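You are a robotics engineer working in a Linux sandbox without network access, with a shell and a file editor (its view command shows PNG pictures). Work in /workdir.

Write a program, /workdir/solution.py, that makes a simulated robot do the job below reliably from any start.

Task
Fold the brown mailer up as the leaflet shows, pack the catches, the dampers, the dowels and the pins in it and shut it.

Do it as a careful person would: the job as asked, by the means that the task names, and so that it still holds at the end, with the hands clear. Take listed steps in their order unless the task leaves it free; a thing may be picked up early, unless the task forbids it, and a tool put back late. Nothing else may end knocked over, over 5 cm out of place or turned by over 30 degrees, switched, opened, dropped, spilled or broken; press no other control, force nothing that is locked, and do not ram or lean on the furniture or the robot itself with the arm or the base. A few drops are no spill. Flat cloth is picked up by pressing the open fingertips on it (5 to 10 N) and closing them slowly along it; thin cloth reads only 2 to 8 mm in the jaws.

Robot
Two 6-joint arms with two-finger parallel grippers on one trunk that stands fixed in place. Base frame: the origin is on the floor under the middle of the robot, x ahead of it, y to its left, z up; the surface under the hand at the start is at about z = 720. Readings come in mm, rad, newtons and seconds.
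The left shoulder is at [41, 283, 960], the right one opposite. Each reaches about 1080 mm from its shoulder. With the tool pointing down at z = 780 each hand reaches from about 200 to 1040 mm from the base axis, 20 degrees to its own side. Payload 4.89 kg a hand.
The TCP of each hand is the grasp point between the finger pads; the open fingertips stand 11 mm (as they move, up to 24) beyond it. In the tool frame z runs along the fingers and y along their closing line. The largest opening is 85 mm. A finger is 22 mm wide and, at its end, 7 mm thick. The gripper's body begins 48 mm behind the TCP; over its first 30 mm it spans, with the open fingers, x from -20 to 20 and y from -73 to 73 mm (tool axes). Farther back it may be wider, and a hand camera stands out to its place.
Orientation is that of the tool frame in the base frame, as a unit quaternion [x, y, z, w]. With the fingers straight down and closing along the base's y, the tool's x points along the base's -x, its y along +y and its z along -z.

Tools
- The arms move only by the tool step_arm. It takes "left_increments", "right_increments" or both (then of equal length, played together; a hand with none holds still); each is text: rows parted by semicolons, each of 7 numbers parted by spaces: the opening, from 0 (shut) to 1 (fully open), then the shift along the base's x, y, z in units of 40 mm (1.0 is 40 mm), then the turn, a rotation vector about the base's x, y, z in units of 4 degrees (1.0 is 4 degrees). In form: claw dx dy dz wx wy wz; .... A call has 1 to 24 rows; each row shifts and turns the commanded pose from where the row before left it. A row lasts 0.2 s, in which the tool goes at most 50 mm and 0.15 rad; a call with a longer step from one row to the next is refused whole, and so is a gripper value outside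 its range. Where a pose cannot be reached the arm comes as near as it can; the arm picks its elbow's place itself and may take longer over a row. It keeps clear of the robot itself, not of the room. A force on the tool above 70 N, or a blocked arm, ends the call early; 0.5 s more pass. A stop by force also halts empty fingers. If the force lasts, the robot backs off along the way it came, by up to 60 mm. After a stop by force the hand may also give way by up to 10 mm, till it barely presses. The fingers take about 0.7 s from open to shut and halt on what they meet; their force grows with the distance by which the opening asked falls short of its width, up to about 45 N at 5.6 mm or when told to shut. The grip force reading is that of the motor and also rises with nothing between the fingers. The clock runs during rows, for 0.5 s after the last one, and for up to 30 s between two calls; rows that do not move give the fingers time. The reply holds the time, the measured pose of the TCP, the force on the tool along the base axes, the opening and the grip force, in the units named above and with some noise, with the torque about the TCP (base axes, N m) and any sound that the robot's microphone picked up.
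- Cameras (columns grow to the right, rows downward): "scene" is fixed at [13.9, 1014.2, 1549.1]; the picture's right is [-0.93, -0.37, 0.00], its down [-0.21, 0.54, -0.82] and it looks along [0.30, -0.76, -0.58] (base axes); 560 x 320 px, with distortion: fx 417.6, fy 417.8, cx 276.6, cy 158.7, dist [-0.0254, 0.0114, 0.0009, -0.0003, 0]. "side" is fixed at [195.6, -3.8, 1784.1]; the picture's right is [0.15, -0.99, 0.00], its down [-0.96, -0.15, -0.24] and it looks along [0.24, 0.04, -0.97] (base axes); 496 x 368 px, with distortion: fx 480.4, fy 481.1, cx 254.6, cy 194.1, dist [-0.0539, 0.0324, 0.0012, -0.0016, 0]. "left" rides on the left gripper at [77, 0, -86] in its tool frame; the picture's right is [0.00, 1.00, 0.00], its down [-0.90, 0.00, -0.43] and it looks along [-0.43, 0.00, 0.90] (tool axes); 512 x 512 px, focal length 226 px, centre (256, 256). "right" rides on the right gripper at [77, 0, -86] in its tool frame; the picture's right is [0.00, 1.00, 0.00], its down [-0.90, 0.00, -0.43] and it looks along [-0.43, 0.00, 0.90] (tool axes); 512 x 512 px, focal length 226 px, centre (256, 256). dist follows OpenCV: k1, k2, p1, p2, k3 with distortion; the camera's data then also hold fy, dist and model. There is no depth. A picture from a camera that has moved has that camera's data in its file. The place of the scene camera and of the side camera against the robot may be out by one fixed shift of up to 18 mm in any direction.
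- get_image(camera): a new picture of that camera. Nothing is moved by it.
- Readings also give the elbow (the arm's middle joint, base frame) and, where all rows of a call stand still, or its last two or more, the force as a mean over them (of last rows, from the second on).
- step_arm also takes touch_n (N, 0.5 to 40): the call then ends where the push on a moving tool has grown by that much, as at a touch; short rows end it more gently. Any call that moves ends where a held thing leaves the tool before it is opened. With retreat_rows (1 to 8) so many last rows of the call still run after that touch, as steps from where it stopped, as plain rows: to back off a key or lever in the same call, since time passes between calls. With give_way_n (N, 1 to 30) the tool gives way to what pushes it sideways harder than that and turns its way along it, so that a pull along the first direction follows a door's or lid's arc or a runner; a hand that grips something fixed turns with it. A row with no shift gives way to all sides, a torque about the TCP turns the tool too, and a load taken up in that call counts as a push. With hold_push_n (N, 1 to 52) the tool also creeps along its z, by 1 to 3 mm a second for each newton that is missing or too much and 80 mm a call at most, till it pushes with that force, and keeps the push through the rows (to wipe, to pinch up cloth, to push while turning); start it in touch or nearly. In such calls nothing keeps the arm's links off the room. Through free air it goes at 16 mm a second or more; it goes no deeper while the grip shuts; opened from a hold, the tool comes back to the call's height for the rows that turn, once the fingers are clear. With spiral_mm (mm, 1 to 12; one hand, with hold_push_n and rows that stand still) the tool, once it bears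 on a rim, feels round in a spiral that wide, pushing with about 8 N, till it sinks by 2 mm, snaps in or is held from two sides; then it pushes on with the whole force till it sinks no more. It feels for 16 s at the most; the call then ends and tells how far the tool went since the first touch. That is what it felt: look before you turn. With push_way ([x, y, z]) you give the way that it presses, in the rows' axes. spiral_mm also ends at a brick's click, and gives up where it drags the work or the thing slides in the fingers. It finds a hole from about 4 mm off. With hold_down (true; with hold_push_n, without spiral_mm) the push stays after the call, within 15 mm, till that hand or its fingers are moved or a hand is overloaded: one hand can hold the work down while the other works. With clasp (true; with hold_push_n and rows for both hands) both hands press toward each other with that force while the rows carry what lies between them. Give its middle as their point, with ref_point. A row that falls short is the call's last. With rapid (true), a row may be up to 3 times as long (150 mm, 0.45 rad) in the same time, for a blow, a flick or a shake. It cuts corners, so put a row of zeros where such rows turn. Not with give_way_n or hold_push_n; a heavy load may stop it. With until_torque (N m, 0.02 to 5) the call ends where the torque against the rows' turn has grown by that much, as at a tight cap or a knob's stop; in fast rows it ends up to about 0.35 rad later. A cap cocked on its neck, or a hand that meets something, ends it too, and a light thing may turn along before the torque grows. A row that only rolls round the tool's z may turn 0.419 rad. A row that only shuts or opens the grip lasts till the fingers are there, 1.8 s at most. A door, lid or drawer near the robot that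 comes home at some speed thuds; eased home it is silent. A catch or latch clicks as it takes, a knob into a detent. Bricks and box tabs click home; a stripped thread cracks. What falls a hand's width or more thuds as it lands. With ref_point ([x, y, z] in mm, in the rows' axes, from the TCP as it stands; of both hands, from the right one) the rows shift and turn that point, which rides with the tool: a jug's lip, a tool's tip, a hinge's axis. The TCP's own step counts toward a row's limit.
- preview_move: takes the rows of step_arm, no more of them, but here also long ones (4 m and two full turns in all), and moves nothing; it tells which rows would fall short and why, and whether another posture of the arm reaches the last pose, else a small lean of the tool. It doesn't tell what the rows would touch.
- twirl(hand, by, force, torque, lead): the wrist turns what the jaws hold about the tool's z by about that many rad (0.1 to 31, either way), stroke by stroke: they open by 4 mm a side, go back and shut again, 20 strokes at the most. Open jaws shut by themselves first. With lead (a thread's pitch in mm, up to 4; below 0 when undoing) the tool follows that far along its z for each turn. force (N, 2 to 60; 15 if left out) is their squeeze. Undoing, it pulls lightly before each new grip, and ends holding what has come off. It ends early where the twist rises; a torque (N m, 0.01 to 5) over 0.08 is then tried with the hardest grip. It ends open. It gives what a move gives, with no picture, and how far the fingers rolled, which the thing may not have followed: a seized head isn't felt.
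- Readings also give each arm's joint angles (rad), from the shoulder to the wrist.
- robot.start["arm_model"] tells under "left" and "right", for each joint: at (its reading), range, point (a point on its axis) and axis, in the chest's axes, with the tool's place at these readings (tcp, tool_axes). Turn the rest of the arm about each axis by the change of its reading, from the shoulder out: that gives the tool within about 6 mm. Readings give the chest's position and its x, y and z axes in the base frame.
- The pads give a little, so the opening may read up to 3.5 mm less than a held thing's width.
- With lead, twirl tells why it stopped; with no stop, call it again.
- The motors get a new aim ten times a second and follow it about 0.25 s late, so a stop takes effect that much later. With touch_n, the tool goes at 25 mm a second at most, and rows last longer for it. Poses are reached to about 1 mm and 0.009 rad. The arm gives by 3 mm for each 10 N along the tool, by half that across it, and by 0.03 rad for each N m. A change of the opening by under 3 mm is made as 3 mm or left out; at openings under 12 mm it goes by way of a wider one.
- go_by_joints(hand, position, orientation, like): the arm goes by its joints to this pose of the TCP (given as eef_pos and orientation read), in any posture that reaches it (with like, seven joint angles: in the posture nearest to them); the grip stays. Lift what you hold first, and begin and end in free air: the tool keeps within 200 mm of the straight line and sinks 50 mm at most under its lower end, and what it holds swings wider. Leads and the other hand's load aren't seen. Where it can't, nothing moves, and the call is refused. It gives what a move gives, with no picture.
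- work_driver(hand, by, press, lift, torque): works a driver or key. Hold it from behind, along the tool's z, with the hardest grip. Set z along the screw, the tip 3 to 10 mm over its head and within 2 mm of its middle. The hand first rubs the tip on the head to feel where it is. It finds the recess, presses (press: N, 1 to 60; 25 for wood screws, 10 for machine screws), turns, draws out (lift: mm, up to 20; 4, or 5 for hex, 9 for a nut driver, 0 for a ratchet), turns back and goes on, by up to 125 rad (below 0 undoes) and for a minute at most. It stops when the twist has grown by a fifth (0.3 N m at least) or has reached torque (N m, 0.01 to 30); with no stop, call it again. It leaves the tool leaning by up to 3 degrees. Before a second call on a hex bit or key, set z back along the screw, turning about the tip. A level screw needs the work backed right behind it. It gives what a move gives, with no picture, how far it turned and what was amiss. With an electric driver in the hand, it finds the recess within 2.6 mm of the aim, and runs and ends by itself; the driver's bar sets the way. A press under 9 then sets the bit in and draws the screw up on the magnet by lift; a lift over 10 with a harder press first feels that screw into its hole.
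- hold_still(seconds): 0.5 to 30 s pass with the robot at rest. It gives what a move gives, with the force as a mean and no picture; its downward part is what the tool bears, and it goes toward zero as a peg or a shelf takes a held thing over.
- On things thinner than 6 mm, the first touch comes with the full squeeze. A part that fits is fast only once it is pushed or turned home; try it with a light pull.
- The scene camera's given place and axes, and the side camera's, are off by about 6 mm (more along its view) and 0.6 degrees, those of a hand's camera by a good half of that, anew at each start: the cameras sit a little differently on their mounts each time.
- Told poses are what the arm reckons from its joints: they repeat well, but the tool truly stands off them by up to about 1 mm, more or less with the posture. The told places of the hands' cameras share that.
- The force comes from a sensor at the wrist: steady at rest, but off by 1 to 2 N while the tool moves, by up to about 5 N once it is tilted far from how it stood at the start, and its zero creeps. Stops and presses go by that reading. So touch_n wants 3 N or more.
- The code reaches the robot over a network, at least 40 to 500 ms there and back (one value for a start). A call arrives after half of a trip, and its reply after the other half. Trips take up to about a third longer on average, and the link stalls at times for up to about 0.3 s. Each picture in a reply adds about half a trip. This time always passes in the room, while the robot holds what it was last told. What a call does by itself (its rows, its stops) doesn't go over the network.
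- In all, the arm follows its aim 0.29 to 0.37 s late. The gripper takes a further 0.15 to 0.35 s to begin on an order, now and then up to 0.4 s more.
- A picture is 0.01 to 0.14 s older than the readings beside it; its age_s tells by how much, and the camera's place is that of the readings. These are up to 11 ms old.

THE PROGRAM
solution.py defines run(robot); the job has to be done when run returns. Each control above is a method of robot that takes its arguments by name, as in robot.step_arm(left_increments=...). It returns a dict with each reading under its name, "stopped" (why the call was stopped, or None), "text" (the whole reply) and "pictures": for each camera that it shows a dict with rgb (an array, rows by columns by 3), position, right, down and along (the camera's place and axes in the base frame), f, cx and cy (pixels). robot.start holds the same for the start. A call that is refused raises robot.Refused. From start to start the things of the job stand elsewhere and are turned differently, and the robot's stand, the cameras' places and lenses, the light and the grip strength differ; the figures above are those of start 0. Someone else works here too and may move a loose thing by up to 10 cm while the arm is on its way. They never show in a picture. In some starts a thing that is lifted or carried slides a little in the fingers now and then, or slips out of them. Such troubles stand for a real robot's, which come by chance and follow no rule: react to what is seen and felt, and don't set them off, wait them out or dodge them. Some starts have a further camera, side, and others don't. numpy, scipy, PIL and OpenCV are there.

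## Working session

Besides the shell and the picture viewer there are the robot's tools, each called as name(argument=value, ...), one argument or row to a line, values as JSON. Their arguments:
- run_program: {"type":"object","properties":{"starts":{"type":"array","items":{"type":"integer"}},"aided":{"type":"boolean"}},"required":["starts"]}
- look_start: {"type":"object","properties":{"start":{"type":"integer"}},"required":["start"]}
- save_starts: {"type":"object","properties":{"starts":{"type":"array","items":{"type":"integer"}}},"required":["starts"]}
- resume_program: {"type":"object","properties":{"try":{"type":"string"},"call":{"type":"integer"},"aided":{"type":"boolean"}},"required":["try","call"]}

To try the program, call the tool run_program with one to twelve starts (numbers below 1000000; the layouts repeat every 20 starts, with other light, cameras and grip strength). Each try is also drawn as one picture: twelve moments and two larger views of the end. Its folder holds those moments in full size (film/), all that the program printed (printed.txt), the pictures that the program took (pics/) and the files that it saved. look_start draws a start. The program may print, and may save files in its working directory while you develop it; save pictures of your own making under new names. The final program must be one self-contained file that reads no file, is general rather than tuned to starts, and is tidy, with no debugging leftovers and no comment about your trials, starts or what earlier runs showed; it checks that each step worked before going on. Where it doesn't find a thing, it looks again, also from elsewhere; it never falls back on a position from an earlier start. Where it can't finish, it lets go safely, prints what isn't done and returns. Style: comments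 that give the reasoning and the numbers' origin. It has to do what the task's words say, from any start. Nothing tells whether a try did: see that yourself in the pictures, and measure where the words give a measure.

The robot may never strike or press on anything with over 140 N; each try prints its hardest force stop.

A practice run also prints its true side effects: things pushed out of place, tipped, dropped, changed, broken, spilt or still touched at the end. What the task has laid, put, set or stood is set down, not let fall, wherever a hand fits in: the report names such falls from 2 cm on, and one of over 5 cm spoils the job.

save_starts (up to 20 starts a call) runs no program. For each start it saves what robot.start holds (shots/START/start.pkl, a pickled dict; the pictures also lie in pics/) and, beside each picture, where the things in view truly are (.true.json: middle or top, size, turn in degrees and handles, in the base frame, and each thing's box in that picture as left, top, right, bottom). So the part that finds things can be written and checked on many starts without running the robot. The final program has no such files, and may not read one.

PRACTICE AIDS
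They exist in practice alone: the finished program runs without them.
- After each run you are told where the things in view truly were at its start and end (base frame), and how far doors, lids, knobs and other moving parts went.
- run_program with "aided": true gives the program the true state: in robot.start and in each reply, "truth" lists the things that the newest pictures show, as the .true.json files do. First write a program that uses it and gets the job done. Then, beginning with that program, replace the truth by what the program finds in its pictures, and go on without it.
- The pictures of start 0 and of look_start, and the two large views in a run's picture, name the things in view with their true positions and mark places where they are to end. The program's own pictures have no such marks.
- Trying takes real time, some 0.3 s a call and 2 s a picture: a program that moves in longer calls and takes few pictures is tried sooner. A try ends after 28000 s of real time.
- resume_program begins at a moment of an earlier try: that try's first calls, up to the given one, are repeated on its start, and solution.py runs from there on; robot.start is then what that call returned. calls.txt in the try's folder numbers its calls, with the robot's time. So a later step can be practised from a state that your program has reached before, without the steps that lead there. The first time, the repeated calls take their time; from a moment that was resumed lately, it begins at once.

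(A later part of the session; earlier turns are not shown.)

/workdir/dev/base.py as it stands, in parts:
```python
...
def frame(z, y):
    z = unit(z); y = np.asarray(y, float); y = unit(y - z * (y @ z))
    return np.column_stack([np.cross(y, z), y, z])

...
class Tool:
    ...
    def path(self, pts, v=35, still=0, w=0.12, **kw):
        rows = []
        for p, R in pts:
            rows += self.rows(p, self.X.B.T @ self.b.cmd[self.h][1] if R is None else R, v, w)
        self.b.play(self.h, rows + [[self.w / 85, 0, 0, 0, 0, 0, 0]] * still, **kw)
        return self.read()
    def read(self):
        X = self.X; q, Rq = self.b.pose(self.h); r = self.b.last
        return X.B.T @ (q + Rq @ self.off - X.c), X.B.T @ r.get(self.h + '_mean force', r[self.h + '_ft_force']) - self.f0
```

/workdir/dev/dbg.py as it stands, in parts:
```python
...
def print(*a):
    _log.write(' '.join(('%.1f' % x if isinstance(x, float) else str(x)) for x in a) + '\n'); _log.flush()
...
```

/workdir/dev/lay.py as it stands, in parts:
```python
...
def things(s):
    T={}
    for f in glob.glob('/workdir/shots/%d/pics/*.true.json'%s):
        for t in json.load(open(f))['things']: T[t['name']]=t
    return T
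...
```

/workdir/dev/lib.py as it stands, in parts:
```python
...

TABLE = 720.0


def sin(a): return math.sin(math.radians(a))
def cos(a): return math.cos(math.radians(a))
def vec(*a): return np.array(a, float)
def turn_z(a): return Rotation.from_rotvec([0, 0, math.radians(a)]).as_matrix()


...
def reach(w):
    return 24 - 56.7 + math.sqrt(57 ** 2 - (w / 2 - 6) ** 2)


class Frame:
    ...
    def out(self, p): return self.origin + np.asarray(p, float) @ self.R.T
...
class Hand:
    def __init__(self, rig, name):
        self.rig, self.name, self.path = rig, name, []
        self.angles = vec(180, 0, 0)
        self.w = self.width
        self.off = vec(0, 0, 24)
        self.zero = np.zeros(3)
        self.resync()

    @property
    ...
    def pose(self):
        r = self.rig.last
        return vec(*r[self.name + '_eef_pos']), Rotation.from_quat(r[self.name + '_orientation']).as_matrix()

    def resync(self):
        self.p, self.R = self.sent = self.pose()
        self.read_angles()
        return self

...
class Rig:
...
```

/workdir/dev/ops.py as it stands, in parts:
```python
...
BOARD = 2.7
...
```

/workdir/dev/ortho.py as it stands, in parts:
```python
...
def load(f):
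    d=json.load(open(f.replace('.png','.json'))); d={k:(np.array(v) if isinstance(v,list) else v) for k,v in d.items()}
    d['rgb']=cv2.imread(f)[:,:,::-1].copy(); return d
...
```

run_program(
  starts=[0,12,7],
)

```text
start 0: the program ran to its end; ended at 30 s after 89 calls; force stops 0; side effects: none; picture: runs/043_start0/film.png
truly, at the start (base frame, mm): brown mailer middle [383.0, 38.0, 721.0], turned -94.0 degrees; catches middle [522.0, 260.0, 729.0], turned -78.0 degrees; brown mailer inside top [387.0, 38.0, 723.0], turned -94.0 degrees; dampers middle [401.0, 349.0, 729.0], turned 17.0 degrees; dowels middle [363.0, -369.0, 729.0], turned 93.0 degrees; pins middle [450.0, -243.0, 729.0], turned 109.0 degrees; brown mailer left lid wing middle [553.0, 133.0, 721.0], turned to 0.0 degrees (shut 90.0, open 0.0); brown mailer left back ear middle [472.0, 150.0, 721.0], turned to 0.0 degrees (shut 90.0, open 0.0); mailer leaflet middle [746.0, -104.0, 853.0], turned -105.0 degrees; brown mailer right lid wing middle [538.0, -81.0, 721.0], turned to 0.0 degrees (shut 90.0, open 0.0); brown mailer left inner wall middle [397.0, 224.0, 721.0], turned to 0.0 degrees (shut 90.0, open 0.0); brown mailer right back ear middle [455.0, -86.0, 721.0], turned to 0.0 degrees (shut 90.0, open 0.0); brown mailer left wall top middle [395.0, 194.0, 721.0], turned to 0.0 degrees (shut 90.0, open 0.0); brown mailer left outer wall middle [393.0, 164.0, 721.0], turned to -0.0 degrees (shut 90.0, open 0.0); brown mailer lid middle [545.0, 26.0, 721.0], turned to -0.0 degrees (shut 90.0, open 0.0); brown mailer tuck flap middle [621.0, 20.0, 721.0], turned to -0.0 degrees (shut 90.0, open 0.0)
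truly, at the end (base frame, mm): brown mailer middle [383.0, 38.0, 721.0], turned -94.0 degrees; catches middle [522.0, 260.0, 729.0], turned -78.0 degrees; brown mailer inside top [387.0, 38.0, 723.0], turned -94.0 degrees; dampers middle [401.0, 349.0, 729.0], turned 17.0 degrees; dowels middle [363.0, -369.0, 729.0], turned 93.0 degrees; pins middle [450.0, -243.0, 729.0], turned 109.0 degrees; brown mailer right inner wall middle [370.0, -149.0, 721.0], turned to 0.0 degrees (shut 90.0, open 0.0); brown mailer right back ear middle [455.0, -86.0, 721.0], turned to 0.0 degrees (shut 90.0, open 0.0); brown mailer right wall top middle [372.0, -119.0, 721.0], turned to 0.0 degrees (shut 90.0, open 0.0); brown mailer right lid wing middle [538.0, -81.0, 721.0], turned to 0.0 degrees (shut 90.0, open 0.0); brown mailer right outer wall middle [374.0, -88.0, 721.0], turned to -0.0 degrees (shut 90.0, open 0.0); mailer leaflet middle [746.0, -104.0, 853.0], turned -105.0 degrees; brown mailer right front ear middle [295.0, -75.0, 721.0], turned to -0.0 degrees (shut 90.0, open 0.0); brown mailer lid middle [545.0, 26.0, 721.0], turned to -0.0 degrees (shut 90.0, open 0.0); brown mailer back wall middle [465.0, 32.0, 721.0], turned to -0.0 degrees (shut 90.0, open 0.0); brown mailer left lid wing middle [553.0, 133.0, 721.0], turned to 0.0 degrees (shut 90.0, open 0.0)
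truly, parts that move: brown mailer left lid wing turns from 90 (shut) to 0 (open) degrees: 0 at the start, 0 to 0 on the way, 0 at the end; brown mailer left back ear turns from 90 (shut) to 0 (open) degrees: 0 at the start, 0 to 0 on the way, 0 at the end; brown mailer right lid wing turns from 90 (shut) to 0 (open) degrees: 0 at the start, 0 to 0 on the way, 0 at the end; brown mailer left inner wall turns from 90 (shut) to 0 (open) degrees: 0 at the start, 0 to 0 on the way, 0 at the end; brown mailer right back ear turns from 90 (shut) to 0 (open) degrees: 0 at the start, 0 to 0 on the way, 0 at the end; brown mailer left wall top turns from 90 (shut) to 0 (open) degrees: 0 at the start, 0 to 0 on the way, 0 at the end; brown mailer left outer wall turns from 90 (shut) to 0 (open) degrees: -0 at the start, -0 to -0 on the way, -0 at the end; brown mailer lid turns from 90 (shut) to 0 (open) degrees: -0 at the start, -0 to -0 on the way, -0 at the end

start 12: the program ran to its end; ended at 9 s after 6 calls; force stops 0; side effects: none; picture: runs/043_start12/film.png
truly, at the start (base frame, mm): brown mailer middle [611.0, -15.0, 721.0], turned -150.0 degrees; catches middle [594.0, 239.0, 729.0], turned -106.0 degrees; brown mailer inside top [613.0, -19.0, 723.0], turned -150.0 degrees; dampers middle [602.0, 359.0, 729.0], turned 73.0 degrees; dowels middle [710.0, -419.0, 729.0], turned -111.0 degrees; pins middle [501.0, -247.0, 729.0], turned 111.0 degrees; brown mailer left front ear middle [675.0, 113.0, 721.0], turned to -0.0 degrees (shut 90.0, open 0.0); brown mailer front wall middle [571.0, 55.0, 721.0], turned to 0.0 degrees (shut 90.0, open 0.0); brown mailer left outer wall middle [721.0, 47.0, 721.0], turned to -0.0 degrees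 (shut 90.0, open 0.0); brown mailer left wall top middle [748.0, 63.0, 721.0], turned to 0.0 degrees (shut 90.0, open 0.0); brown mailer right lid wing middle [599.0, -209.0, 721.0], turned to 0.0 degrees (shut 90.0, open 0.0); brown mailer left inner wall middle [774.0, 78.0, 721.0], turned to 0.0 degrees (shut 90.0, open 0.0); brown mailer right back ear middle [548.0, -143.0, 721.0], turned to 0.0 degrees (shut 90.0, open 0.0); brown mailer lid middle [691.0, -155.0, 721.0], turned to -0.0 degrees (shut 90.0, open 0.0); brown mailer tuck flap middle [729.0, -222.0, 721.0], turned to -0.0 degrees (shut 90.0, open 0.0); brown mailer back wall middle [652.0, -86.0, 721.0], turned to -0.0 degrees (shut 90.0, open 0.0)
truly, at the end (base frame, mm): brown mailer middle [611.0, -15.0, 721.0], turned -150.0 degrees; catches middle [594.0, 239.0, 729.0], turned -106.0 degrees; brown mailer inside top [613.0, -19.0, 723.0], turned -150.0 degrees; dampers middle [602.0, 359.0, 729.0], turned 73.0 degrees; dowels middle [710.0, -419.0, 729.0], turned -111.0 degrees; pins middle [501.0, -247.0, 729.0], turned 111.0 degrees; brown mailer right lid wing middle [599.0, -209.0, 721.0], turned to 0.0 degrees (shut 90.0, open 0.0); brown mailer tuck flap middle [729.0, -222.0, 721.0], turned to -0.0 degrees (shut 90.0, open 0.0); brown mailer lid middle [691.0, -155.0, 721.0], turned to -0.0 degrees (shut 90.0, open 0.0); brown mailer left front ear middle [675.0, 113.0, 721.0], turned to -0.0 degrees (shut 90.0, open 0.0); brown mailer back wall middle [652.0, -86.0, 721.0], turned to -0.0 degrees (shut 90.0, open 0.0); brown mailer right back ear middle [548.0, -143.0, 721.0], turned to 0.0 degrees (shut 90.0, open 0.0); brown mailer left lid wing middle [785.0, -103.0, 721.0],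 turned to 0.0 degrees (shut 90.0, open 0.0); brown mailer left wall top middle [748.0, 63.0, 721.0], turned to 0.0 degrees (shut 90.0, open 0.0); brown mailer left inner wall middle [774.0, 78.0, 721.0], turned to 0.0 degrees (shut 90.0, open 0.0); brown mailer left outer wall middle [721.0, 47.0, 721.0], turned to -0.0 degrees (shut 90.0, open 0.0)
truly, parts that move: brown mailer left front ear turns from 90 (shut) to 0 (open) degrees: -0 at the start, -0 to -0 on the way, -0 at the end; brown mailer front wall turns from 90 (shut) to 0 (open) degrees: 0 at the start, 0 to 0 on the way, 0 at the end; brown mailer left outer wall turns from 90 (shut) to 0 (open) degrees: -0 at the start, -0 to -0 on the way, -0 at the end; brown mailer left wall top turns from 90 (shut) to 0 (open) degrees: 0 at the start, 0 to 0 on the way, 0 at the end; brown mailer right lid wing turns from 90 (shut) to 0 (open) degrees: 0 at the start, 0 to 0 on the way, 0 at the end; brown mailer left inner wall turns from 90 (shut) to 0 (open) degrees: 0 at the start, 0 to 0 on the way, 0 at the end; brown mailer right back ear turns from 90 (shut) to 0 (open) degrees: 0 at the start, 0 to 0 on the way, 0 at the end; brown mailer lid turns from 90 (shut) to 0 (open) degrees: -0 at the start, -0 to -0 on the way, -0 at the end

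start 7: the program ran to its end; ended at 6 s after 6 calls; force stops 0; side effects: none; picture: runs/043_start7/film.png
truly, at the start (base frame, mm): brown mailer middle [662.0, 110.0, 721.0], turned 97.0 degrees; catches middle [530.0, 300.0, 729.0], turned -40.0 degrees; brown mailer inside top [658.0, 109.0, 723.0], turned 97.0 degrees; dampers middle [633.0, 408.0, 729.0], turned 88.0 degrees; dowels middle [827.0, -225.0, 729.0], turned 100.0 degrees; pins middle [627.0, -274.0, 729.0], turned 107.0 degrees; brown mailer right inner wall middle [639.0, 296.0, 721.0], turned to 0.0 degrees (shut 90.0, open 0.0); brown mailer right wall top middle [642.0, 265.0, 721.0], turned to 0.0 degrees (shut 90.0, open 0.0); brown mailer right outer wall middle [646.0, 235.0, 721.0], turned to -0.0 degrees (shut 90.0, open 0.0); brown mailer right front ear middle [727.0, 237.0, 721.0], turned to -0.0 degrees (shut 90.0, open 0.0); brown mailer right back ear middle [568.0, 217.0, 721.0], turned to 0.0 degrees (shut 90.0, open 0.0); brown mailer front wall middle [742.0, 120.0, 721.0], turned to 0.0 degrees (shut 90.0, open 0.0); brown mailer right lid wing middle [487.0, 196.0, 721.0], turned to 0.0 degrees (shut 90.0, open 0.0); brown mailer back wall middle [581.0, 100.0, 721.0], turned to -0.0 degrees (shut 90.0, open 0.0); brown mailer left lid wing middle [514.0, -16.0, 721.0], turned to 0.0 degrees (shut 90.0, open 0.0); brown mailer left back ear middle [597.0, -18.0, 721.0], turned to 0.0 degrees (shut 90.0, open 0.0)
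truly, at the end (base frame, mm): brown mailer middle [662.0, 110.0, 721.0], turned 97.0 degrees; catches middle [530.0, 300.0, 729.0], turned -40.0 degrees; brown mailer inside top [658.0, 109.0, 723.0], turned 97.0 degrees; dampers middle [633.0, 408.0, 729.0], turned 88.0 degrees; dowels middle [827.0, -225.0, 729.0], turned 100.0 degrees; pins middle [627.0, -274.0, 729.0], turned 107.0 degrees; brown mailer right outer wall middle [646.0, 235.0, 721.0], turned to -0.0 degrees (shut 90.0, open 0.0); brown mailer right wall top middle [642.0, 265.0, 721.0], turned to 0.0 degrees (shut 90.0, open 0.0); brown mailer right front ear middle [727.0, 237.0, 721.0], turned to -0.0 degrees (shut 90.0, open 0.0); brown mailer right inner wall middle [639.0, 296.0, 721.0], turned to 0.0 degrees (shut 90.0, open 0.0); brown mailer right back ear middle [568.0, 217.0, 721.0], turned to 0.0 degrees (shut 90.0, open 0.0); brown mailer front wall middle [742.0, 120.0, 721.0], turned to 0.0 degrees (shut 90.0, open 0.0); brown mailer back wall middle [581.0, 100.0, 721.0], turned to -0.0 degrees (shut 90.0, open 0.0); brown mailer left inner wall middle [685.0, -76.0, 721.0], turned to 0.0 degrees (shut 90.0, open 0.0); brown mailer right lid wing middle [487.0, 196.0, 721.0], turned to 0.0 degrees (shut 90.0, open 0.0); brown mailer left wall top middle [681.0, -46.0, 721.0], turned to 0.0 degrees (shut 90.0, open 0.0)
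truly, parts that move: brown mailer right inner wall turns from 90 (shut) to 0 (open) degrees: 0 at the start, 0 to 0 on the way, 0 at the end; brown mailer right wall top turns from 90 (shut) to 0 (open) degrees: 0 at the start, 0 to 0 on the way, 0 at the end; brown mailer right outer wall turns from 90 (shut) to 0 (open) degrees: -0 at the start, -0 to -0 on the way, -0 at the end; brown mailer right front ear turns from 90 (shut) to 0 (open) degrees: -0 at the start, -0 to -0 on the way, -0 at the end; brown mailer right back ear turns from 90 (shut) to 0 (open) degrees: 0 at the start, 0 to 0 on the way, 0 at the end; brown mailer front wall turns from 90 (shut) to 0 (open) degrees: 0 at the start, 0 to 0 on the way, 0 at the end; brown mailer right lid wing turns from 90 (shut) to 0 (open) degrees: 0 at the start, 0 to 0 on the way, 0 at the end; brown mailer back wall turns from 90 (shut) to 0 (open) degrees: -0 at the start, -0 to -0 on the way, -0 at the end
```

```bash
cd /workdir; cat runs/*_start0/log.txt | tail -7 | cut -c1-700; ls runs | tail -3; ls runs/$(ls runs | tail -1)
```

```text
{'stopped': None, 'text': 'every row is in reach', 'every row is in reach': ''}
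{'stopped': None, 'text': 'every row is in reach', 'every row is in reach': ''}
180 (-15, 0) [255.0, 360.0, 405.0, 420.0]
180 (0, 0) [255.0, 285.0, 330.0, 345.0]
180 (15, 0) [255.0, 255.0, 270.0, 270.0]
100 (0, 0) [255.0, 285.0, 330.0, 345.0]
260 (0, 0) [255.0, 285.0, 330.0, 345.0]
043_start0
043_start12
043_start7
calls.txt
film
film.png
log.txt
pics
printed.txt
solution.py
survey.pkl
```

```bash
cd /workdir
cat > dev/see.py <<'E'


# ---------------------------------------------------------------- what the things look like

class Shape:
    """Flat panels joined by hinges. A state is a dict: x, y, yaw and the fold angle of any panel, in degrees."""

    def __init__(self, panels, height, thickness):
        # panels: name -> (parent, a point of the hinge, the way from the hinge into the panel, anticlockwise outline)
        self.panels, self.height, self.thickness = panels, height, thickness
        rim, face = [], []
        for i, (_, _, _, outline) in enumerate(panels.values()):
            outline = np.array(outline, float)
            for a, b in zip(outline, np.roll(outline, -1, 0)):
                length = np.linalg.norm(b - a)
                n = int(length // 6)
                rim += [(i, *(a + (b - a) * (k + .5) / n), *(b - a) / length) for k in range(n)]
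            low, high = outline.min(0), outline.max(0)
            face += [(i, x, y) for x in np.arange(low[0] + 6, high[0], 18) for y in np.arange(low[1] + 6, high[1], 18)
                     if cv2.pointPolygonTest(outline.astype('f4'), (x, y), True) > 2]
        rim, face = np.array(rim), np.array(face)
        self.rim_panel, self.face_panel = rim[:, 0].astype(int), face[:, 0].astype(int)
        self.rim, self.along, self.face = flat(rim[:, 1:3]), flat(rim[:, 3:]), flat(face[:, 1:])

    def frames(self, state):
        """For each panel the rotation and shift from the flat blank into the base frame."""
        found = {None: (turn_z(state['yaw']), vec(state['x'], state['y'], TABLE + self.height + state.get('z', 0)))}
        for name, (parent, hinge, (u, v), _) in self.panels.items():
            R, t = found[parent]
            angle = state.get(name, 0)
            if angle:
                K = np.array([(0, 0, -u), (0, 0, -v), (u, v, 0)])
                turned = R @ (np.eye(3) + sin(angle) * K + (1 - cos(angle)) * K @ K)
                R, t = turned, t + (R - turned)[:, :2] @ hinge
            found[name] = R, t
        return [np.array(part) for part in zip(*(found[name] for name in self.panels))]

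    def place(self, state, panel, points):
        R, t = self.frames(state)
        return np.einsum('nij,nj->ni', R[panel], points) + t[panel]

    def outlines(self, state):
        return [flat(outline) @ R.T + t for R, t, (_, _, _, outline) in zip(*self.frames(state), self.panels.values())]


def flat(points): return np.pad(np.asarray(points, float), ((0, 0), (0, 1)))
def rectangle(x0, x1, y0, y1): return [(x0, y0), (x1, y0), (x1, y1), (x0, y1)]


def mirror(outline, sx, sy=1):
    return [(sx * x, sy * y) for x, y in outline][::sx * sy]


def mailer_panels():
    """The blank, measured in close pictures. Its origin is the middle of the floor, y runs toward the lid."""
    flap = [(82, 213.6), (82, 242), (79.3, 252), (72, 259.3), (62, 262)]
    notch = [(-10, -109), (-7, -102), (0, -99), (7, -102), (10, -109)]
    panels = {'floor': (None, (0, 0), (0, 0), rectangle(-98, 98, -54, 54)),
              'front': ('floor', (0, -54), (0, -1), notch + [(95, -109), (95, -54), (-95, -54), (-95, -109)]),
              'back': ('floor', (0, 54), (0, 1), rectangle(-95, 95, 54, 109)),
              'lid': ('back', (0, 109), (0, 1), rectangle(-87, 87, 109, 213.6)),
              'flap': ('lid', (0, 213.6), (0, 1), flap + mirror(flap, -1))}
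    ear = [(95, 57), (143, 57), (143, 92), (120, 106), (95, 107)]
    for s in (-1, 1):
        for name, parent, hinge, outline in (
                ('front ear', 'front', 95, mirror(ear, 1, -1)),
                ('back ear', 'back', 95, ear),
                ('outer', 'floor', 98, rectangle(98, 153.3, -55, 55)),
                ('top', ('outer', s), 153.3, rectangle(153.3, 160, -52, 52)),
                ('inner', ('top', s), 160, [(160, -51), (211.5, -48), (211.5, 48), (160, 51)]),
                ('wing', 'lid', 87, [(87, 112), (105, 120), (120, 140), (127, 170), (127, 206), (87, 206)])):
            panels[name, s] = parent, (s * hinge, 0), (s, 0), mirror(outline, s)
    return panels


MAILER = Shape(mailer_panels(), BOARD / 2, BOARD)
# Colours as (log red/green, log green/blue) after the grey table is made neutral.
BROWN = vec(.22, .31)


# ---------------------------------------------------------------- pictures

class Shot:
    """A picture of a hand's camera, with the robot's own parts masked out."""

    def __init__(self, hand, picture, hands):
        self.hand, self.position = hand, vec(*picture['position'])
        self.axes = np.array([picture['right'], picture['down'], picture['along']], float)
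        self.f, self.centre = picture['f'], vec(picture['cx'], picture['cy']) - .5
        rgb = cv2.GaussianBlur(picture['rgb'].astype('f4'), (0, 0), .6) + 2
        self.size = rgb.shape[1::-1]
        self.seen = ~self.robot_mask(hands)
        if hand.grey is None:
            # Most of the first picture is table.
            pixels = rgb[self.seen]
            hand.grey = np.median(pixels[np.ptp(pixels, axis=1) < .25 * pixels.max(1)], 0)
        r, g, b = cv2.split(np.log(rgb / hand.grey))
        self.colour, self.light = np.dstack([r - g, g - b]), np.minimum(np.minimum(r, g), b)
        self.card = self.tinted(BROWN)

    def robot_mask(self, hands):
        u, v = np.meshgrid(np.arange(1.5, self.size[0], 4), np.arange(1.5, self.size[1], 4))
        rays = np.dstack([(u - self.centre[0]) / self.f, (v - self.centre[1]) / self.f, np.ones_like(u)]) @ self.axes
        rays /= np.linalg.norm(rays, axis=2, keepdims=True)
        mask = np.zeros(u.shape, bool)
        for hand in hands:
            for middle, radius in hand.balls(whole=hand is not self.hand):
                d = middle - self.position
                mask |= rays @ d > math.sqrt(max(d @ d - radius ** 2, 1))
        return cv2.resize(mask.astype('u1'), self.size, interpolation=cv2.INTER_NEAREST) > 0

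    def tinted(self, colour):
        """0 for grey, 1 for this colour, and 0 again for other hues or a far stronger tint."""
        strength = self.colour @ colour / (colour @ colour)
        astray = np.abs(self.colour @ (-colour[1], colour[0])) / (colour @ colour)
        return (np.clip(strength, 0, 1) * np.clip(4 - 5 * astray, 0, 1) * np.clip(5 - 2 * strength, 0, 1)).astype('f4')

    def project(self, points, mount=None):
        mount = self.hand.mount if mount is None else mount
        d = ((points - self.position) @ self.axes.T - mount[:3]) @ cv2.Rodrigues(np.radians(mount[3:]))[0]
        return self.centre + self.f * d[..., :2] / np.maximum(d[..., 2:], 1)

    def sample(self, image, pixels):
        """The image at these pixels, and whether each of them is in free view."""
        rows = pixels.reshape(-1, pixels.shape[-2], 2).astype('f4')
        values = cv2.remap(image, rows, None, cv2.INTER_LINEAR)
        seen = cv2.remap(self.seen.astype('u1'), rows, None, cv2.INTER_NEAREST) > 0
        return values.reshape(pixels.shape[:-1] + image.shape[2:]), seen.reshape(pixels.shape[:-1])


def match_edges(shape, state, shot, image, span):
    """Follow the shape's silhouette and look, up to span pixels to either side, for where the image falls from 1 to 0.

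    Gives for each silhouette point in view its index, its place on the panel, its normal in the picture,
    the edge's place along that normal and whether an edge is there at all."""
    half, index = vec(0, 0, shape.thickness / 2), shape.rim_panel
    upper, lower, ahead = (shot.project(shape.place(state, index, shape.rim + d)) for d in (half, -half, half + shape.along))
    covered = np.zeros(shot.size[::-1], 'u1')
    for outline in shape.outlines(state):
        cv2.fillPoly(covered, [np.round(16 * np.clip(shot.project(outline), -3000, 3000)).astype('i4')], 1, shift=4)
    normal = (ahead - upper)[:, ::-1] * (1, -1)
    normal /= np.linalg.norm(normal, axis=1, keepdims=True) + 1e-9
    # Either face of the board may form the silhouette, and to either side when a panel is seen edge on.
    k = np.tile(np.arange(len(index)), 2)
    normal = np.vstack([normal, -normal])
    face = np.where(((upper - lower)[k] * normal).sum(1) >= 0, 1, -1)[:, None]
    start = np.where(face > 0, upper[k], lower[k])
    hidden, seen = shot.sample(covered.astype('f4'), start[:, None] + vec(2, 4, -2)[:, None] * normal[:, None])
    keep = seen.all(1) & (hidden[:, :2].max(1) < .1)
    if not keep.any():
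        return None
    k, normal, face, start = k[keep], normal[keep], face[keep], start[keep]
    offsets = np.arange(-span - 2.5, span + 2.6, .5)
    profile, seen = shot.sample(image, start[:, None] + offsets[:, None] * normal[:, None])
    windows = np.lib.stride_tricks.sliding_window_view
    fall = windows(profile, 11, 1) @ vec(1, 1, 1, 1, 1, 0, -1, -1, -1, -1, -1) / 5 * windows(seen, 11, 1).all(2)
    best = np.argmax(fall - .25 * np.abs(offsets[5:-5]) / span, 1)
    around = windows(profile, 11, 1)[np.arange(len(k)), best]
    inside, outside = around[:, :2].mean(1), around[:, -2:].mean(1)
    # The area under the fall places it to a fraction of a pixel.
    share = np.clip((around - outside[:, None]) / np.maximum(inside - outside, .1)[:, None], 0, 1)
    edge = offsets[5:-5][best] + .5 * (share.sum(1) - 5.5)
    found = (fall[np.arange(len(k)), best] > .35) & (outside < .5)
    return k, shape.rim[k] + face * half, normal, (start * normal).sum(1) + edge, found


def fit(shape, state, slack, shots, images, spans=(12, 7, 4, 3), calibrate=False):
    """Move the shape till its silhouette lies on the pictures' edges; slack gives the spread expected of each entry.

    With calibrate the cameras' errors on their mounts are found too. Returns the state and, for each panel,
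    how many silhouette points are in view and how many of them lie on an edge."""
    names = list(slack)
    hands = list(dict.fromkeys(shot.hand for shot in shots)) if calibrate else []
    prior = vec(*(state.get(n, 0) for n in names), *[0] * 6 * len(hands))
    # The mounts are off by about 4 mm and 0.4 degrees.
    spread = vec(*slack.values(), *[4, 4, 4, .4, .4, .4] * len(hands))
    values = np.concatenate([prior[:len(names)]] + [hand.mount for hand in hands])

    def adopt(values):
        for hand, mount in zip(hands, values[len(names):].reshape(-1, 6)):
            hand.mount = mount
        return {**state, **dict(zip(names, values))}

    def misses(values):
        now = adopt(values)
        return np.concatenate([(shot.project(shape.place(now, shape.rim_panel[k], points)) * normal).sum(1) - edge
                               for shot, (k, points, normal, edge, _) in matches])

    for span in spans:
        matches = [(shot, match_edges(shape, adopt(values), shot, image, span)) for shot, image in zip(shots, images)]
        matches = [(shot, match) for shot, match in matches if match]
        if not matches:
            return state, {name: (0, 0) for name in shape.panels}
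        found = np.concatenate([match[4] for _, match in matches])
        miss = misses(values)
        slopes = np.column_stack([(misses(values + step) - miss) / .02 for step in .02 * np.eye(len(values))])
        change = np.zeros(len(values))
        for _ in range(8):
            # Neighbouring points err together, so each counts as good to 1.5 px only. Stray ones fade out.
            weight = found / (1 + ((miss + slopes @ change) / (span / 4)) ** 2) ** 2 / 1.5 ** 2
            change = -np.linalg.solve(slopes.T * weight @ slopes + np.diag(spread ** -2),
                                      slopes.T * weight @ miss + (values - prior) / spread ** 2)
        values = values + change
    on_edge = found & (np.abs(misses(values)) < 2)
    panel = np.concatenate([shape.rim_panel[match[0]] for _, match in matches])
    return adopt(values), {name: ((panel == i).sum(), on_edge[panel == i].sum()) for i, name in enumerate(shape.panels)}


def agreement(tally, names=None):
    """The share of the silhouette that the pictures bear out; a few points alone prove little."""
    seen, on_edge = np.sum([tally[name] for name in names or tally], 0)
    return on_edge / (seen + 2)


def search(points, worth, poses):
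    """The pose (x, y, yaw) at which the points score best. worth(world points) gives each point's score."""
    best = -np.inf, None
    for yaw in poses[2]:
        shifts = np.stack(np.meshgrid(poses[0], poses[1], [TABLE]), -1).reshape(-1, 1, 3)
        score = worth(points @ turn_z(yaw).T + shifts).mean(1)
        k = score.argmax()
        best = max(best, (score[k], dict(x=shifts[k, 0, 0], y=shifts[k, 0, 1], yaw=yaw)), key=lambda b: b[0])
    return best


def around(middle, span, step): return middle + np.arange(-span, span + step / 2, step)


def search_mailer(shots, state, span, turn):
    """Where the mailer, folded as in state, covers most brown: first coarsely, then finely."""
    points = MAILER.place({**state, 'x': 0, 'y': 0, 'yaw': 0}, MAILER.face_panel, MAILER.face) - (0, 0, TABLE)

    def worth(world):
        samples = [shot.sample(shot.card, shot.project(world)) for shot in shots]
        return sum((value - .5) * seen for value, seen in samples) / np.maximum(sum(seen for _, seen in samples), 1)

    for span, step, turn, turn_step, every in ((span, 20, turn, 10, 2), (20, 4, 8, 2, 1)):
        poses = around(state['x'], span, step), around(state['y'], span, step), around(state['yaw'], turn, turn_step)
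        state = {**state, **search(points[::every], worth, poses)[1]}
    return state
E
python3 - <<'E'
s=open('/workdir/dev/lib.py').read()
s=s.replace("TABLE = 720.0\n","TABLE = 720.0\nBOARD = 2.7\n")
s=s.replace("        self.zero = np.zeros(3)\n","        self.zero = np.zeros(3)\n        self.grey, self.mount = None, np.zeros(6)\n",1)
s=s.replace("    def resync(self):",'''    def balls(self, whole):
        """Balls that cover the fingers or, for the other hand's camera, the whole hand and the forearm."""
        p, R = self.pose()
        half, tip = self.width / 2, reach(self.width)
        rods = [((0, 0, -62), (0, 0, -70), 26)]
        for s in (-1, 1):
            rods += [((0, s * (half + 6), tip - 5), (0, s * (half + 6), tip - 38), 15),
                     ((0, s * (half + 14), tip - 46), (0, s * 46, -64), 22),
                     ((0, s * half, tip - 42), (0, s * 13, -60), 21)]
        if whole:
            elbow = (self.rig.last[self.name + '_elbow'] - p) @ R
            rods += [((-30, 0, -102), (82, 0, -102), 32), ((0, 0, -120), (0, 0, -300), 58), ((0, 0, -310), elbow, 110)]
        return [(p + R @ middle, r) for a, b, r in rods for middle in np.linspace(a, b, int(2 * math.dist(a, b) / r) + 2)]

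    def resync(self):''',1)
open('/workdir/dev/lib.py','w').write(s)
E
cat > dev/off.py <<'E'
# offline harness
import pickle,glob,time,sys,json
exec(open('/workdir/dev/lib.py').read()+open('/workdir/dev/see.py').read())
import os
if os.path.exists('/workdir/dev/see2.py'): exec(open('/workdir/dev/see2.py').read())
np.set_printoptions(suppress=True, precision=2, linewidth=200)
sys.path.insert(0,'/workdir/dev'); from lay import things
class Fake:
    def __init__(s,start): s.start=start
def load_shots(recs):
    rig=Rig(Fake(recs[0][2])); out=[]
    for name,pic,last in recs:
        rig.last=last; sh=Shot(getattr(rig,name),pic,(rig.left,rig.right)); sh.rgb=pic['rgb']; out.append(sh)
    return rig,out
def survey(tag): return load_shots(pickle.load(open(sorted(glob.glob('/workdir/runs/%s/survey.pkl'%tag))[-1],'rb')))
def start_shots(s):
    st=pickle.load(open('/workdir/shots/%d/start.pkl'%s,'rb')); return load_shots([(n,st['pictures'][n],st) for n in('left','right')])
def draw(sh,shape,state,image=None,Z=2,span=3):
    im=cv2.resize(sh.rgb,None,fx=Z,fy=Z,interpolation=cv2.INTER_CUBIC); hid=cv2.resize((~sh.seen).astype('u1'),None,fx=Z,fy=Z,interpolation=0)>0
    im[hid]=im[hid]*.6+(0,0,70)
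    for o in shape.outlines(state): cv2.polylines(im,[np.round(16*((np.clip(sh.project(o),-2000,2000)+.5)*Z-.5)).astype('i4')],True,(0,255,255),1,cv2.LINE_AA,4)
    return im
def true_pose(T):
    # least squares over all listed panel pivots/centres that are fixed to the floor or flat
    m=T['brown mailer']; return m['centre'][0],m['centre'][1],m['yaw']
def show(ims,n=3,H=None):
    if H: ims=[cv2.resize(i,(i.shape[1]*H//i.shape[0],H),interpolation=cv2.INTER_AREA) for i in ims]
    rows=[np.hstack(ims[i:i+n]) for i in range(0,len(ims),n)]; W=max(r.shape[1] for r in rows)
    cv2.imwrite('/tmp/v.png',np.vstack([np.pad(r,((0,0),(0,W-r.shape[1]),(0,0))) for r in rows])[:,:,::-1])
E
cat > dev/t2.py <<'E'
exec(open('/workdir/dev/off.py').read())
for s in (12,7,0):
    rig,shots=survey('043_start%d'%s); t=time.time()
    q=search_mailer(shots,dict(x=540,y=0,yaw=0),240,180); t1=time.time(); print(s,q,t1-t)
    q,tally=fit(MAILER,q,dict(x=20,y=20,yaw=10),shots,[h.card for h in shots],(12,7,4,3,3),True)
    print(vec(*q.values()),true_pose(things(s)),agreement(tally),rig.left.mount,rig.right.mount,time.time()-t1)
show([draw(h,MAILER,q,Z=1) for h in shots[1:]])
E
rm -f /tmp/v.png; python3 dev/t2.py
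```

```text
12 {'x': np.float64(612.0), 'y': np.float64(-20.0), 'yaw': np.float64(-150.0)} 1.1059861183166504
[ 612.03  -16.8  -150.51] (611.0, -15.0, -150.0) 0.8731034482758621 [-0.37 -0.07 -0.59  0.18 -0.14  0.05] [-0.47 -0.34 -4.82 -0.09  0.06  0.18] 0.1480550765991211
7 {'x': np.float64(664.0), 'y': np.float64(112.0), 'yaw': np.float64(96.0)} 0.9120652675628662
[662.68 110.11  97.  ] (662.0, 110.0, 97.0) 0.8722527472527473 [-0.97 -1.43  3.81 -0.03 -0.18  0.21] [-1.84 -2.18  3.3   0.21 -0.36 -0.1 ] 0.07743430137634277
0 {'x': np.float64(384.0), 'y': np.float64(36.0), 'yaw': np.float64(-94.0)} 0.8805952072143555
[385.4   37.72 -94.19] (383.0, 38.0, -94.0) 0.8711340206185567 [ 0.11  0.85 -1.51  0.04 -0.02 -0.12] [-0.32  3.83 -0.42  0.05 -0.01  0.26] 0.07919454574584961
```

View /tmp/v.png

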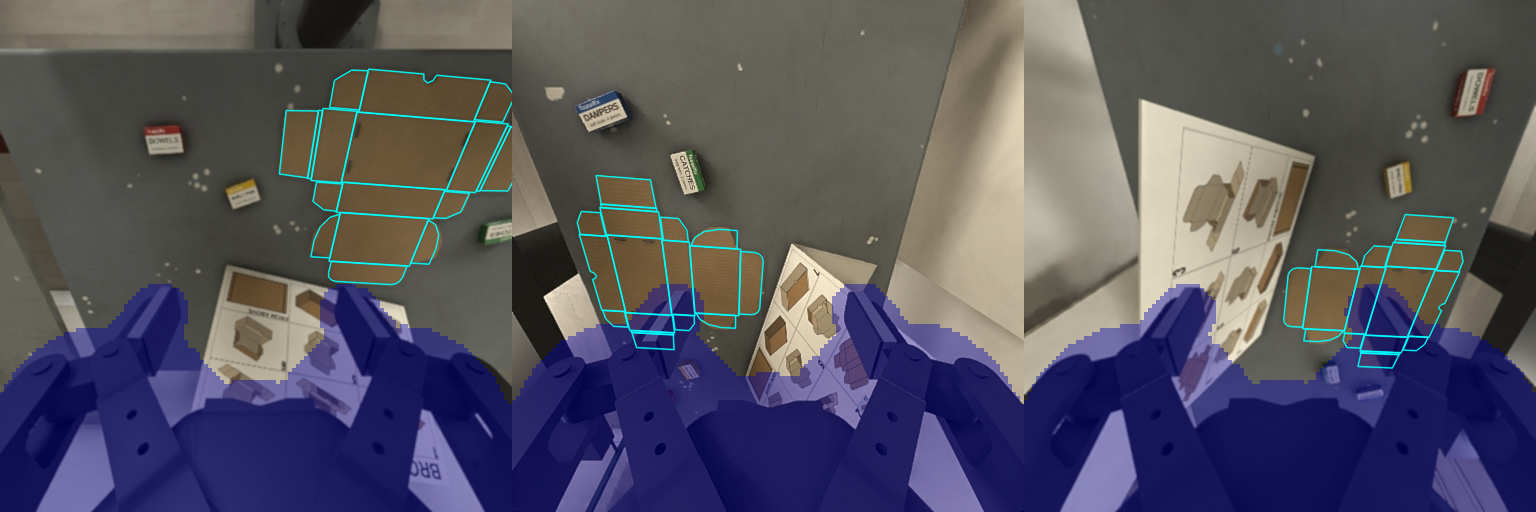

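```bash
cd /workdir; cat > dev/t3.py <<'E'
exec(open('/workdir/dev/off.py').read())
S=3; X,Y=np.meshgrid(np.arange(-225,225,1/S)+.5/S,np.arange(275,-120,-1/S)-.5/S)
acc=np.zeros(X.shape+(4,)); wt=np.zeros(X.shape); res={}
for s in range(20):
    rig,shots=start_shots(s); x,y,a=true_pose(things(s))
    q,tally=fit(MAILER,dict(x=x,y=y,yaw=a),dict(x=.5,y=.5,yaw=.5),shots,[h.card for h in shots],(7,4,3,3),True)
    print(s,round(agreement(tally),2),rig.left.mount,rig.right.mount)
    F=Frame(q['x'],q['y'],q['yaw']); P=F.out(np.dstack([X,Y,X*0+2.7]))
    for h in shots:
        uv=h.project(P); v,seen=h.sample(np.dstack([h.rgb.astype('f4')/h.hand.grey*90,h.card*255]).astype('f4'),uv)
        d=P-h.position; w=seen*(300/np.linalg.norm(d,axis=2))**6*(d[...,2]**2/(d*d).sum(2))**3; acc+=v*w[...,None]; wt+=w
acc=(acc+acc[:,::-1])/(wt+wt[:,::-1]+1e-9)[...,None]; np.save('/tmp/avg.npy',acc)
c=max(cv2.findContours((acc[...,3]>128).astype('u1'),cv2.RETR_EXTERNAL,cv2.CHAIN_APPROX_NONE)[0],key=len)
p=cv2.approxPolyDP(c,1.3,True)[:,0]; print([(round(float(X[j,i]),1),round(float(Y[j,i]),1)) for i,j in p if X[j,i]>=-1])
im=np.clip(acc[...,:3]*1.5,0,255).astype('u1').copy()
for o in MAILER.outlines(dict(x=0,y=0,yaw=0)): cv2.polylines(im,[np.round(16*(np.c_[(o[:,0]+225)*S,(275-o[:,1])*S]-.5)).astype('i4')],True,(0,255,255),1,cv2.LINE_AA,4)
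show([im[:,640:]],H=900)
E
rm -f /tmp/v.png; python3 dev/t3.py
```

```text
0 0.76 [-2.6  -1.73  0.42  0.1   0.04 -0.15] [ 2.55  0.43 -0.11 -0.08 -0.14  0.17]
1 0.83 [-2.97  1.87  1.53  0.18  0.08 -0.17] [ 2.54 -0.54  1.49  0.12 -0.04 -0.13]
2 0.9 [-2.55 -2.73  5.26  0.25  0.04  0.08] [ 1.55 -3.65 -0.01 -0.02  0.13 -0.02]
3 0.85 [-1.54 -3.45  0.83  0.19 -0.07  0.15] [-0.32 -0.56 -5.64 -0.13  0.16 -0.2 ]
4 0.85 [-0.7   0.99  2.59  0.    0.23  0.08] [ 3.08 -1.59  4.69  0.17 -0.11 -0.17]
5 0.9 [-2.83 -1.71  6.3   0.16 -0.04  0.1 ] [-2.97  1.46 -1.39 -0.09  0.25  0.02]
6 0.79 [-3.56 -0.81  2.79  0.11  0.03 -0.07] [ 2.39 -1.59  3.28  0.14 -0.15 -0.18]
7 0.8 [-4.31 -1.93  3.72  0.1   0.09  0.16] [-3.12 -3.92  0.42 -0.07 -0.39 -0.22]
8 0.86 [-1.75 -1.96  5.99  0.26  0.27  0.41] [-0.01 -1.96 -3.31  0.01  0.19 -0.21]
9 0.79 [-4.45 -0.28  1.07 -0.08  0.05 -0.23] [ 2.27  0.28 -1.34  0.08  0.13  0.1 ]
10 0.92 [ 0.09 -2.28  6.62  0.14  0.49  0.31] [ 3.16 -0.48 -3.08  0.31  0.08 -0.27]
11 0.9 [-2.49 -0.14  5.73  0.12  0.26 -0.03] [ 2.12  0.3   7.44 -0.03 -0.42 -0.04]
12 0.88 [-1.59 -2.82  0.2   0.15 -0.13 -0.05] [ 1.9   1.33 -2.11  0.22  0.07 -0.03]
13 0.89 [-2.21  0.73 -0.68  0.02  0.01 -0.04] [ 1.32 -0.47 -1.33  0.11 -0.05 -0.16]
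14 0.87 [-1.71 -0.67  6.59 -0.22  0.08 -0.17] [ 0.89 -1.74  0.14  0.09  0.14 -0.2 ]
15 0.75 [-1.87 -3.52  2.92  0.22  0.08  0.23] [ 0.9   0.96 -1.65  0.09 -0.1   0.07]
16 0.84 [-2.12 -0.31  2.15  0.31 -0.09  0.05] [ 2.26  0.49  4.73  0.09 -0.1   0.16]
17 0.82 [-1.73 -0.5   2.29  0.43 -0.02  0.15] [ 4.38 -0.79 -1.42  0.11  0.17  0.17]
18 0.89 [-2.65 -1.53 -0.53  0.22  0.3  -0.25] [ 0.78 -2.54 -6.08  0.24  0.13  0.01]
19 0.91 [ 0.08 -0.34  3.81 -0.02  0.17 -0.09] [ 0.62 -3.84 -0.47  0.34 -0.04 -0.1 ]
[(2.2, -98.8), (4.8, -99.8), (7.2, -101.8), (9.8, -106.5), (11.5, -108.2), (16.8, -109.2), (91.5, -108.8), (98.8, -106.5), (118.5, -105.2), (136.8, -95.2), (142.5, -90.8), (143.5, -88.5), (143.5, -61.8), (142.5, -58.2), (144.2, -56.5), (151.2, -55.2), (154.8, -51.8), (157.2, -51.2), (207.8, -48.8), (209.8, -47.8), (211.5, -45.5), (211.8, -41.2), (214.2, -34.5), (214.2, -20.8), (212.5, -16.5), (211.8, -12.2), (211.8, 15.2), (214.2, 21.8), (214.2, 34.8), (212.2, 40.2), (210.8, 47.2), (208.8, 48.8), (204.8, 49.5), (168.5, 51.5), (156.8, 51.5), (154.8, 52.2), (150.8, 55.5), (144.2, 56.8), (143.2, 58.2), (143.8, 61.8), (143.8, 87.8), (142.2, 91.8), (137.5, 95.2), (119.2, 105.2), (97.5, 107.5), (93.8, 110.5), (95.8, 113.2), (99.8, 115.2), (107.8, 121.2), (115.5, 129.5), (124.5, 142.2), (130.5, 152.8), (132.2, 158.8), (132.2, 178.5), (131.5, 188.2), (128.8, 191.8), (126.2, 193.2), (92.5, 204.8), (88.5, 207.2), (86.2, 212.5), (81.8, 217.5), (81.8, 238.2), (79.5, 248.2), (76.5, 253.2), (73.2, 256.5), (67.8, 259.8), (61.8, 261.5)]
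```

View /tmp/v.png

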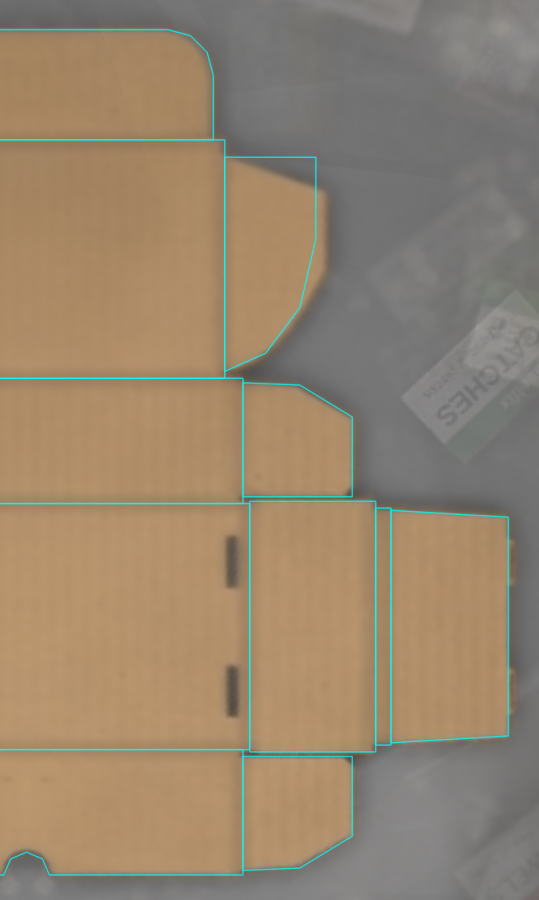

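```bash
cd /workdir; python3 - <<'E'
s=open('dev/see.py').read()
s=s.replace("[(87, 112), (105, 120), (120, 140), (127, 170), (127, 206), (87, 206)]","wing")
s=s.replace("[(160, -51), (211.5, -48), (211.5, 48), (160, 51)]","mirror(inner, 1, -1) + inner")
s=s.replace("    for s in (-1, 1):\n        for name, parent","""    wing = [(87, 111), (100, 115.5), (112, 125.5), (124.5, 142.5), (132, 156), (132, 191), (87, 206.5)]
    inner = [(211.5, 19), (214, 21), (214, 36), (211.5, 38), (211.5, 48.5), (160, 51.5)]
    for s in (-1, 1):
        for name, parent""")
s=s.replace("flap = [(82, 213.6), (82, 242), (79.3, 252), (72, 259.3), (62, 262)]","flap = [(82, 213.6), (82, 240), (79, 250), (72, 257.7), (61, 261.7)]")
s=s.replace("ear = [(95, 57), (143, 57), (143, 92), (120, 106), (95, 107)]","ear = [(95, 57), (143.5, 57), (143.5, 91.5), (119, 105.3), (95, 107)]")
open('dev/see.py','w').write(s)
E
cat > dev/t4.py <<'E'
exec(open('/workdir/dev/off.py').read())
res={}; M=[]; rows=[]
for s in range(20):
    rig,shots=start_shots(s); x,y,a=true_pose(things(s))
    q,tally=fit(MAILER,dict(x=x,y=y,yaw=a),dict(x=.3,y=.3,yaw=.3),shots,[h.card for h in shots],(7,4,3,3),True)
    M.append(np.r_[rig.left.mount,rig.right.mount,agreement(tally)])
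    for h in shots:
        k,pts,n,e,f=match_edges(MAILER,q,h,h.card,3)
        u=h.project(MAILER.place(q,MAILER.rim_panel[k],pts)); out=np.cross(MAILER.along[k],(0,0,1))
        sc=((h.project(MAILER.place(q,MAILER.rim_panel[k],pts+out))-u)*n).sum(1); r=e-(u*n).sum(1)
        for kk,rr,ss,ff,p in zip(k,r,sc,f,pts):
            nm=list(MAILER.panels)[MAILER.rim_panel[kk]]; o=np.cross(MAILER.along[kk],(0,0,1))
            if ff and ss>.2:
                sx=np.sign(p[0]); res.setdefault((nm if isinstance(nm,str) else nm[0],round(o[0]*sx,1)+0,round(o[1],1)+0),[]).append((rr/ss,rr)); rows.append((rr,p[2]>0))
M=np.array(M); print('mean',M.mean(0),'\nstd',M.std(0))
for k,v in res.items(): print(k[0],float(k[1]),float(k[2]),len(v),np.median(v,0))
rows=np.array(rows); print('top',np.median(rows[rows[:,1]>0,0]),'bottom',np.median(rows[rows[:,1]==0,0]))
E
python3 dev/t4.py; python3 dev/t2.py | grep -v np.f
```

```text
mean [-2.27 -1.41  3.25  0.13  0.11  0.02  1.42 -0.87 -0.09  0.1  -0.03 -0.08  0.99] 
std [1.25 1.69 2.87 0.15 0.16 0.24 1.87 1.46 3.52 0.12 0.18 0.16 0.01]
lid 1.0 0.0 60 [0.09 0.05]
lid 0.0 1.0 29 [0.05 0.03]
flap 1.0 0.0 201 [0.01 0.01]
flap 1.0 0.3 50 [0.13 0.07]
flap 0.7 0.7 48 [0.15 0.08]
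flap 0.3 0.9 48 [0.19 0.08]
flap 0.0 1.0 536 [-0.04 -0.02]
back ear 0.1 1.0 218 [-0.01 -0.01]
back ear 0.5 0.9 241 [-0.07 -0.05]
back ear 1.0 0.0 285 [0.21 0.13]
outer 0.0 1.0 66 [0.14 0.08]
top 0.0 1.0 50 [-0.41 -0.27]
inner 0.1 1.0 382 [-0.05 -0.03]
inner 1.0 0.0 537 [0.29 0.18]
inner 0.1 -1.0 367 [-0.01 -0.01]
wing 0.3 0.9 366 [-0.05 -0.03]
wing 1.0 0.0 268 [0.08 0.04]
wing 0.9 -0.5 118 [0.19 0.12]
wing 0.8 -0.6 187 [0.32 0.19]
wing 0.6 -0.8 126 [0.37 0.24]
wing 0.3 -0.9 27 [0.33 0.25]
front ear 1.0 0.0 237 [0.15 0.1 ]
outer 0.0 -1.0 63 [0.19 0.1 ]
top 0.0 -1.0 47 [-0.3  -0.18]
front -0.9 -0.4 52 [-0.91 -0.65]
front -0.4 -0.9 52 [-0.9  -0.68]
front 0.0 -1.0 709 [-0.07 -0.05]
front ear 0.5 -0.9 175 [-0.1  -0.07]
front ear 0.1 -1.0 185 [-0.03 -0.02]
outer 1.0 0.0 12 [0.01 0.  ]
back 1.0 0.0 1 [0.75 0.34]
front 1.0 0.0 2 [0.62 0.32]
top 0.004088163375854492 bottom 0.042919158935546875
[ 611.95  -16.8  -150.48] (611.0, -15.0, -150.0) 0.9795021961932651 [-0.45  0.44 -1.25  0.28 -0.11  0.05] [-0.4  -0.52 -4.29 -0.11  0.06  0.1 ] 0.07503747940063477
[662.16 109.93  96.96] (662.0, 110.0, 97.0) 0.986784140969163 [-1.31 -2.31  4.29 -0.12 -0.19  0.28] [-1.89 -2.87  3.88  0.2  -0.31 -0.07] 0.07373356819152832
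[385.42  37.91 -94.14] (383.0, 38.0, -94.0) 0.9945054945054945 [-0.93  0.36 -1.06  0.04  0.03 -0.14] [ 0.57  3.96 -0.42  0.04 -0.07  0.18] 0.07518672943115234
```

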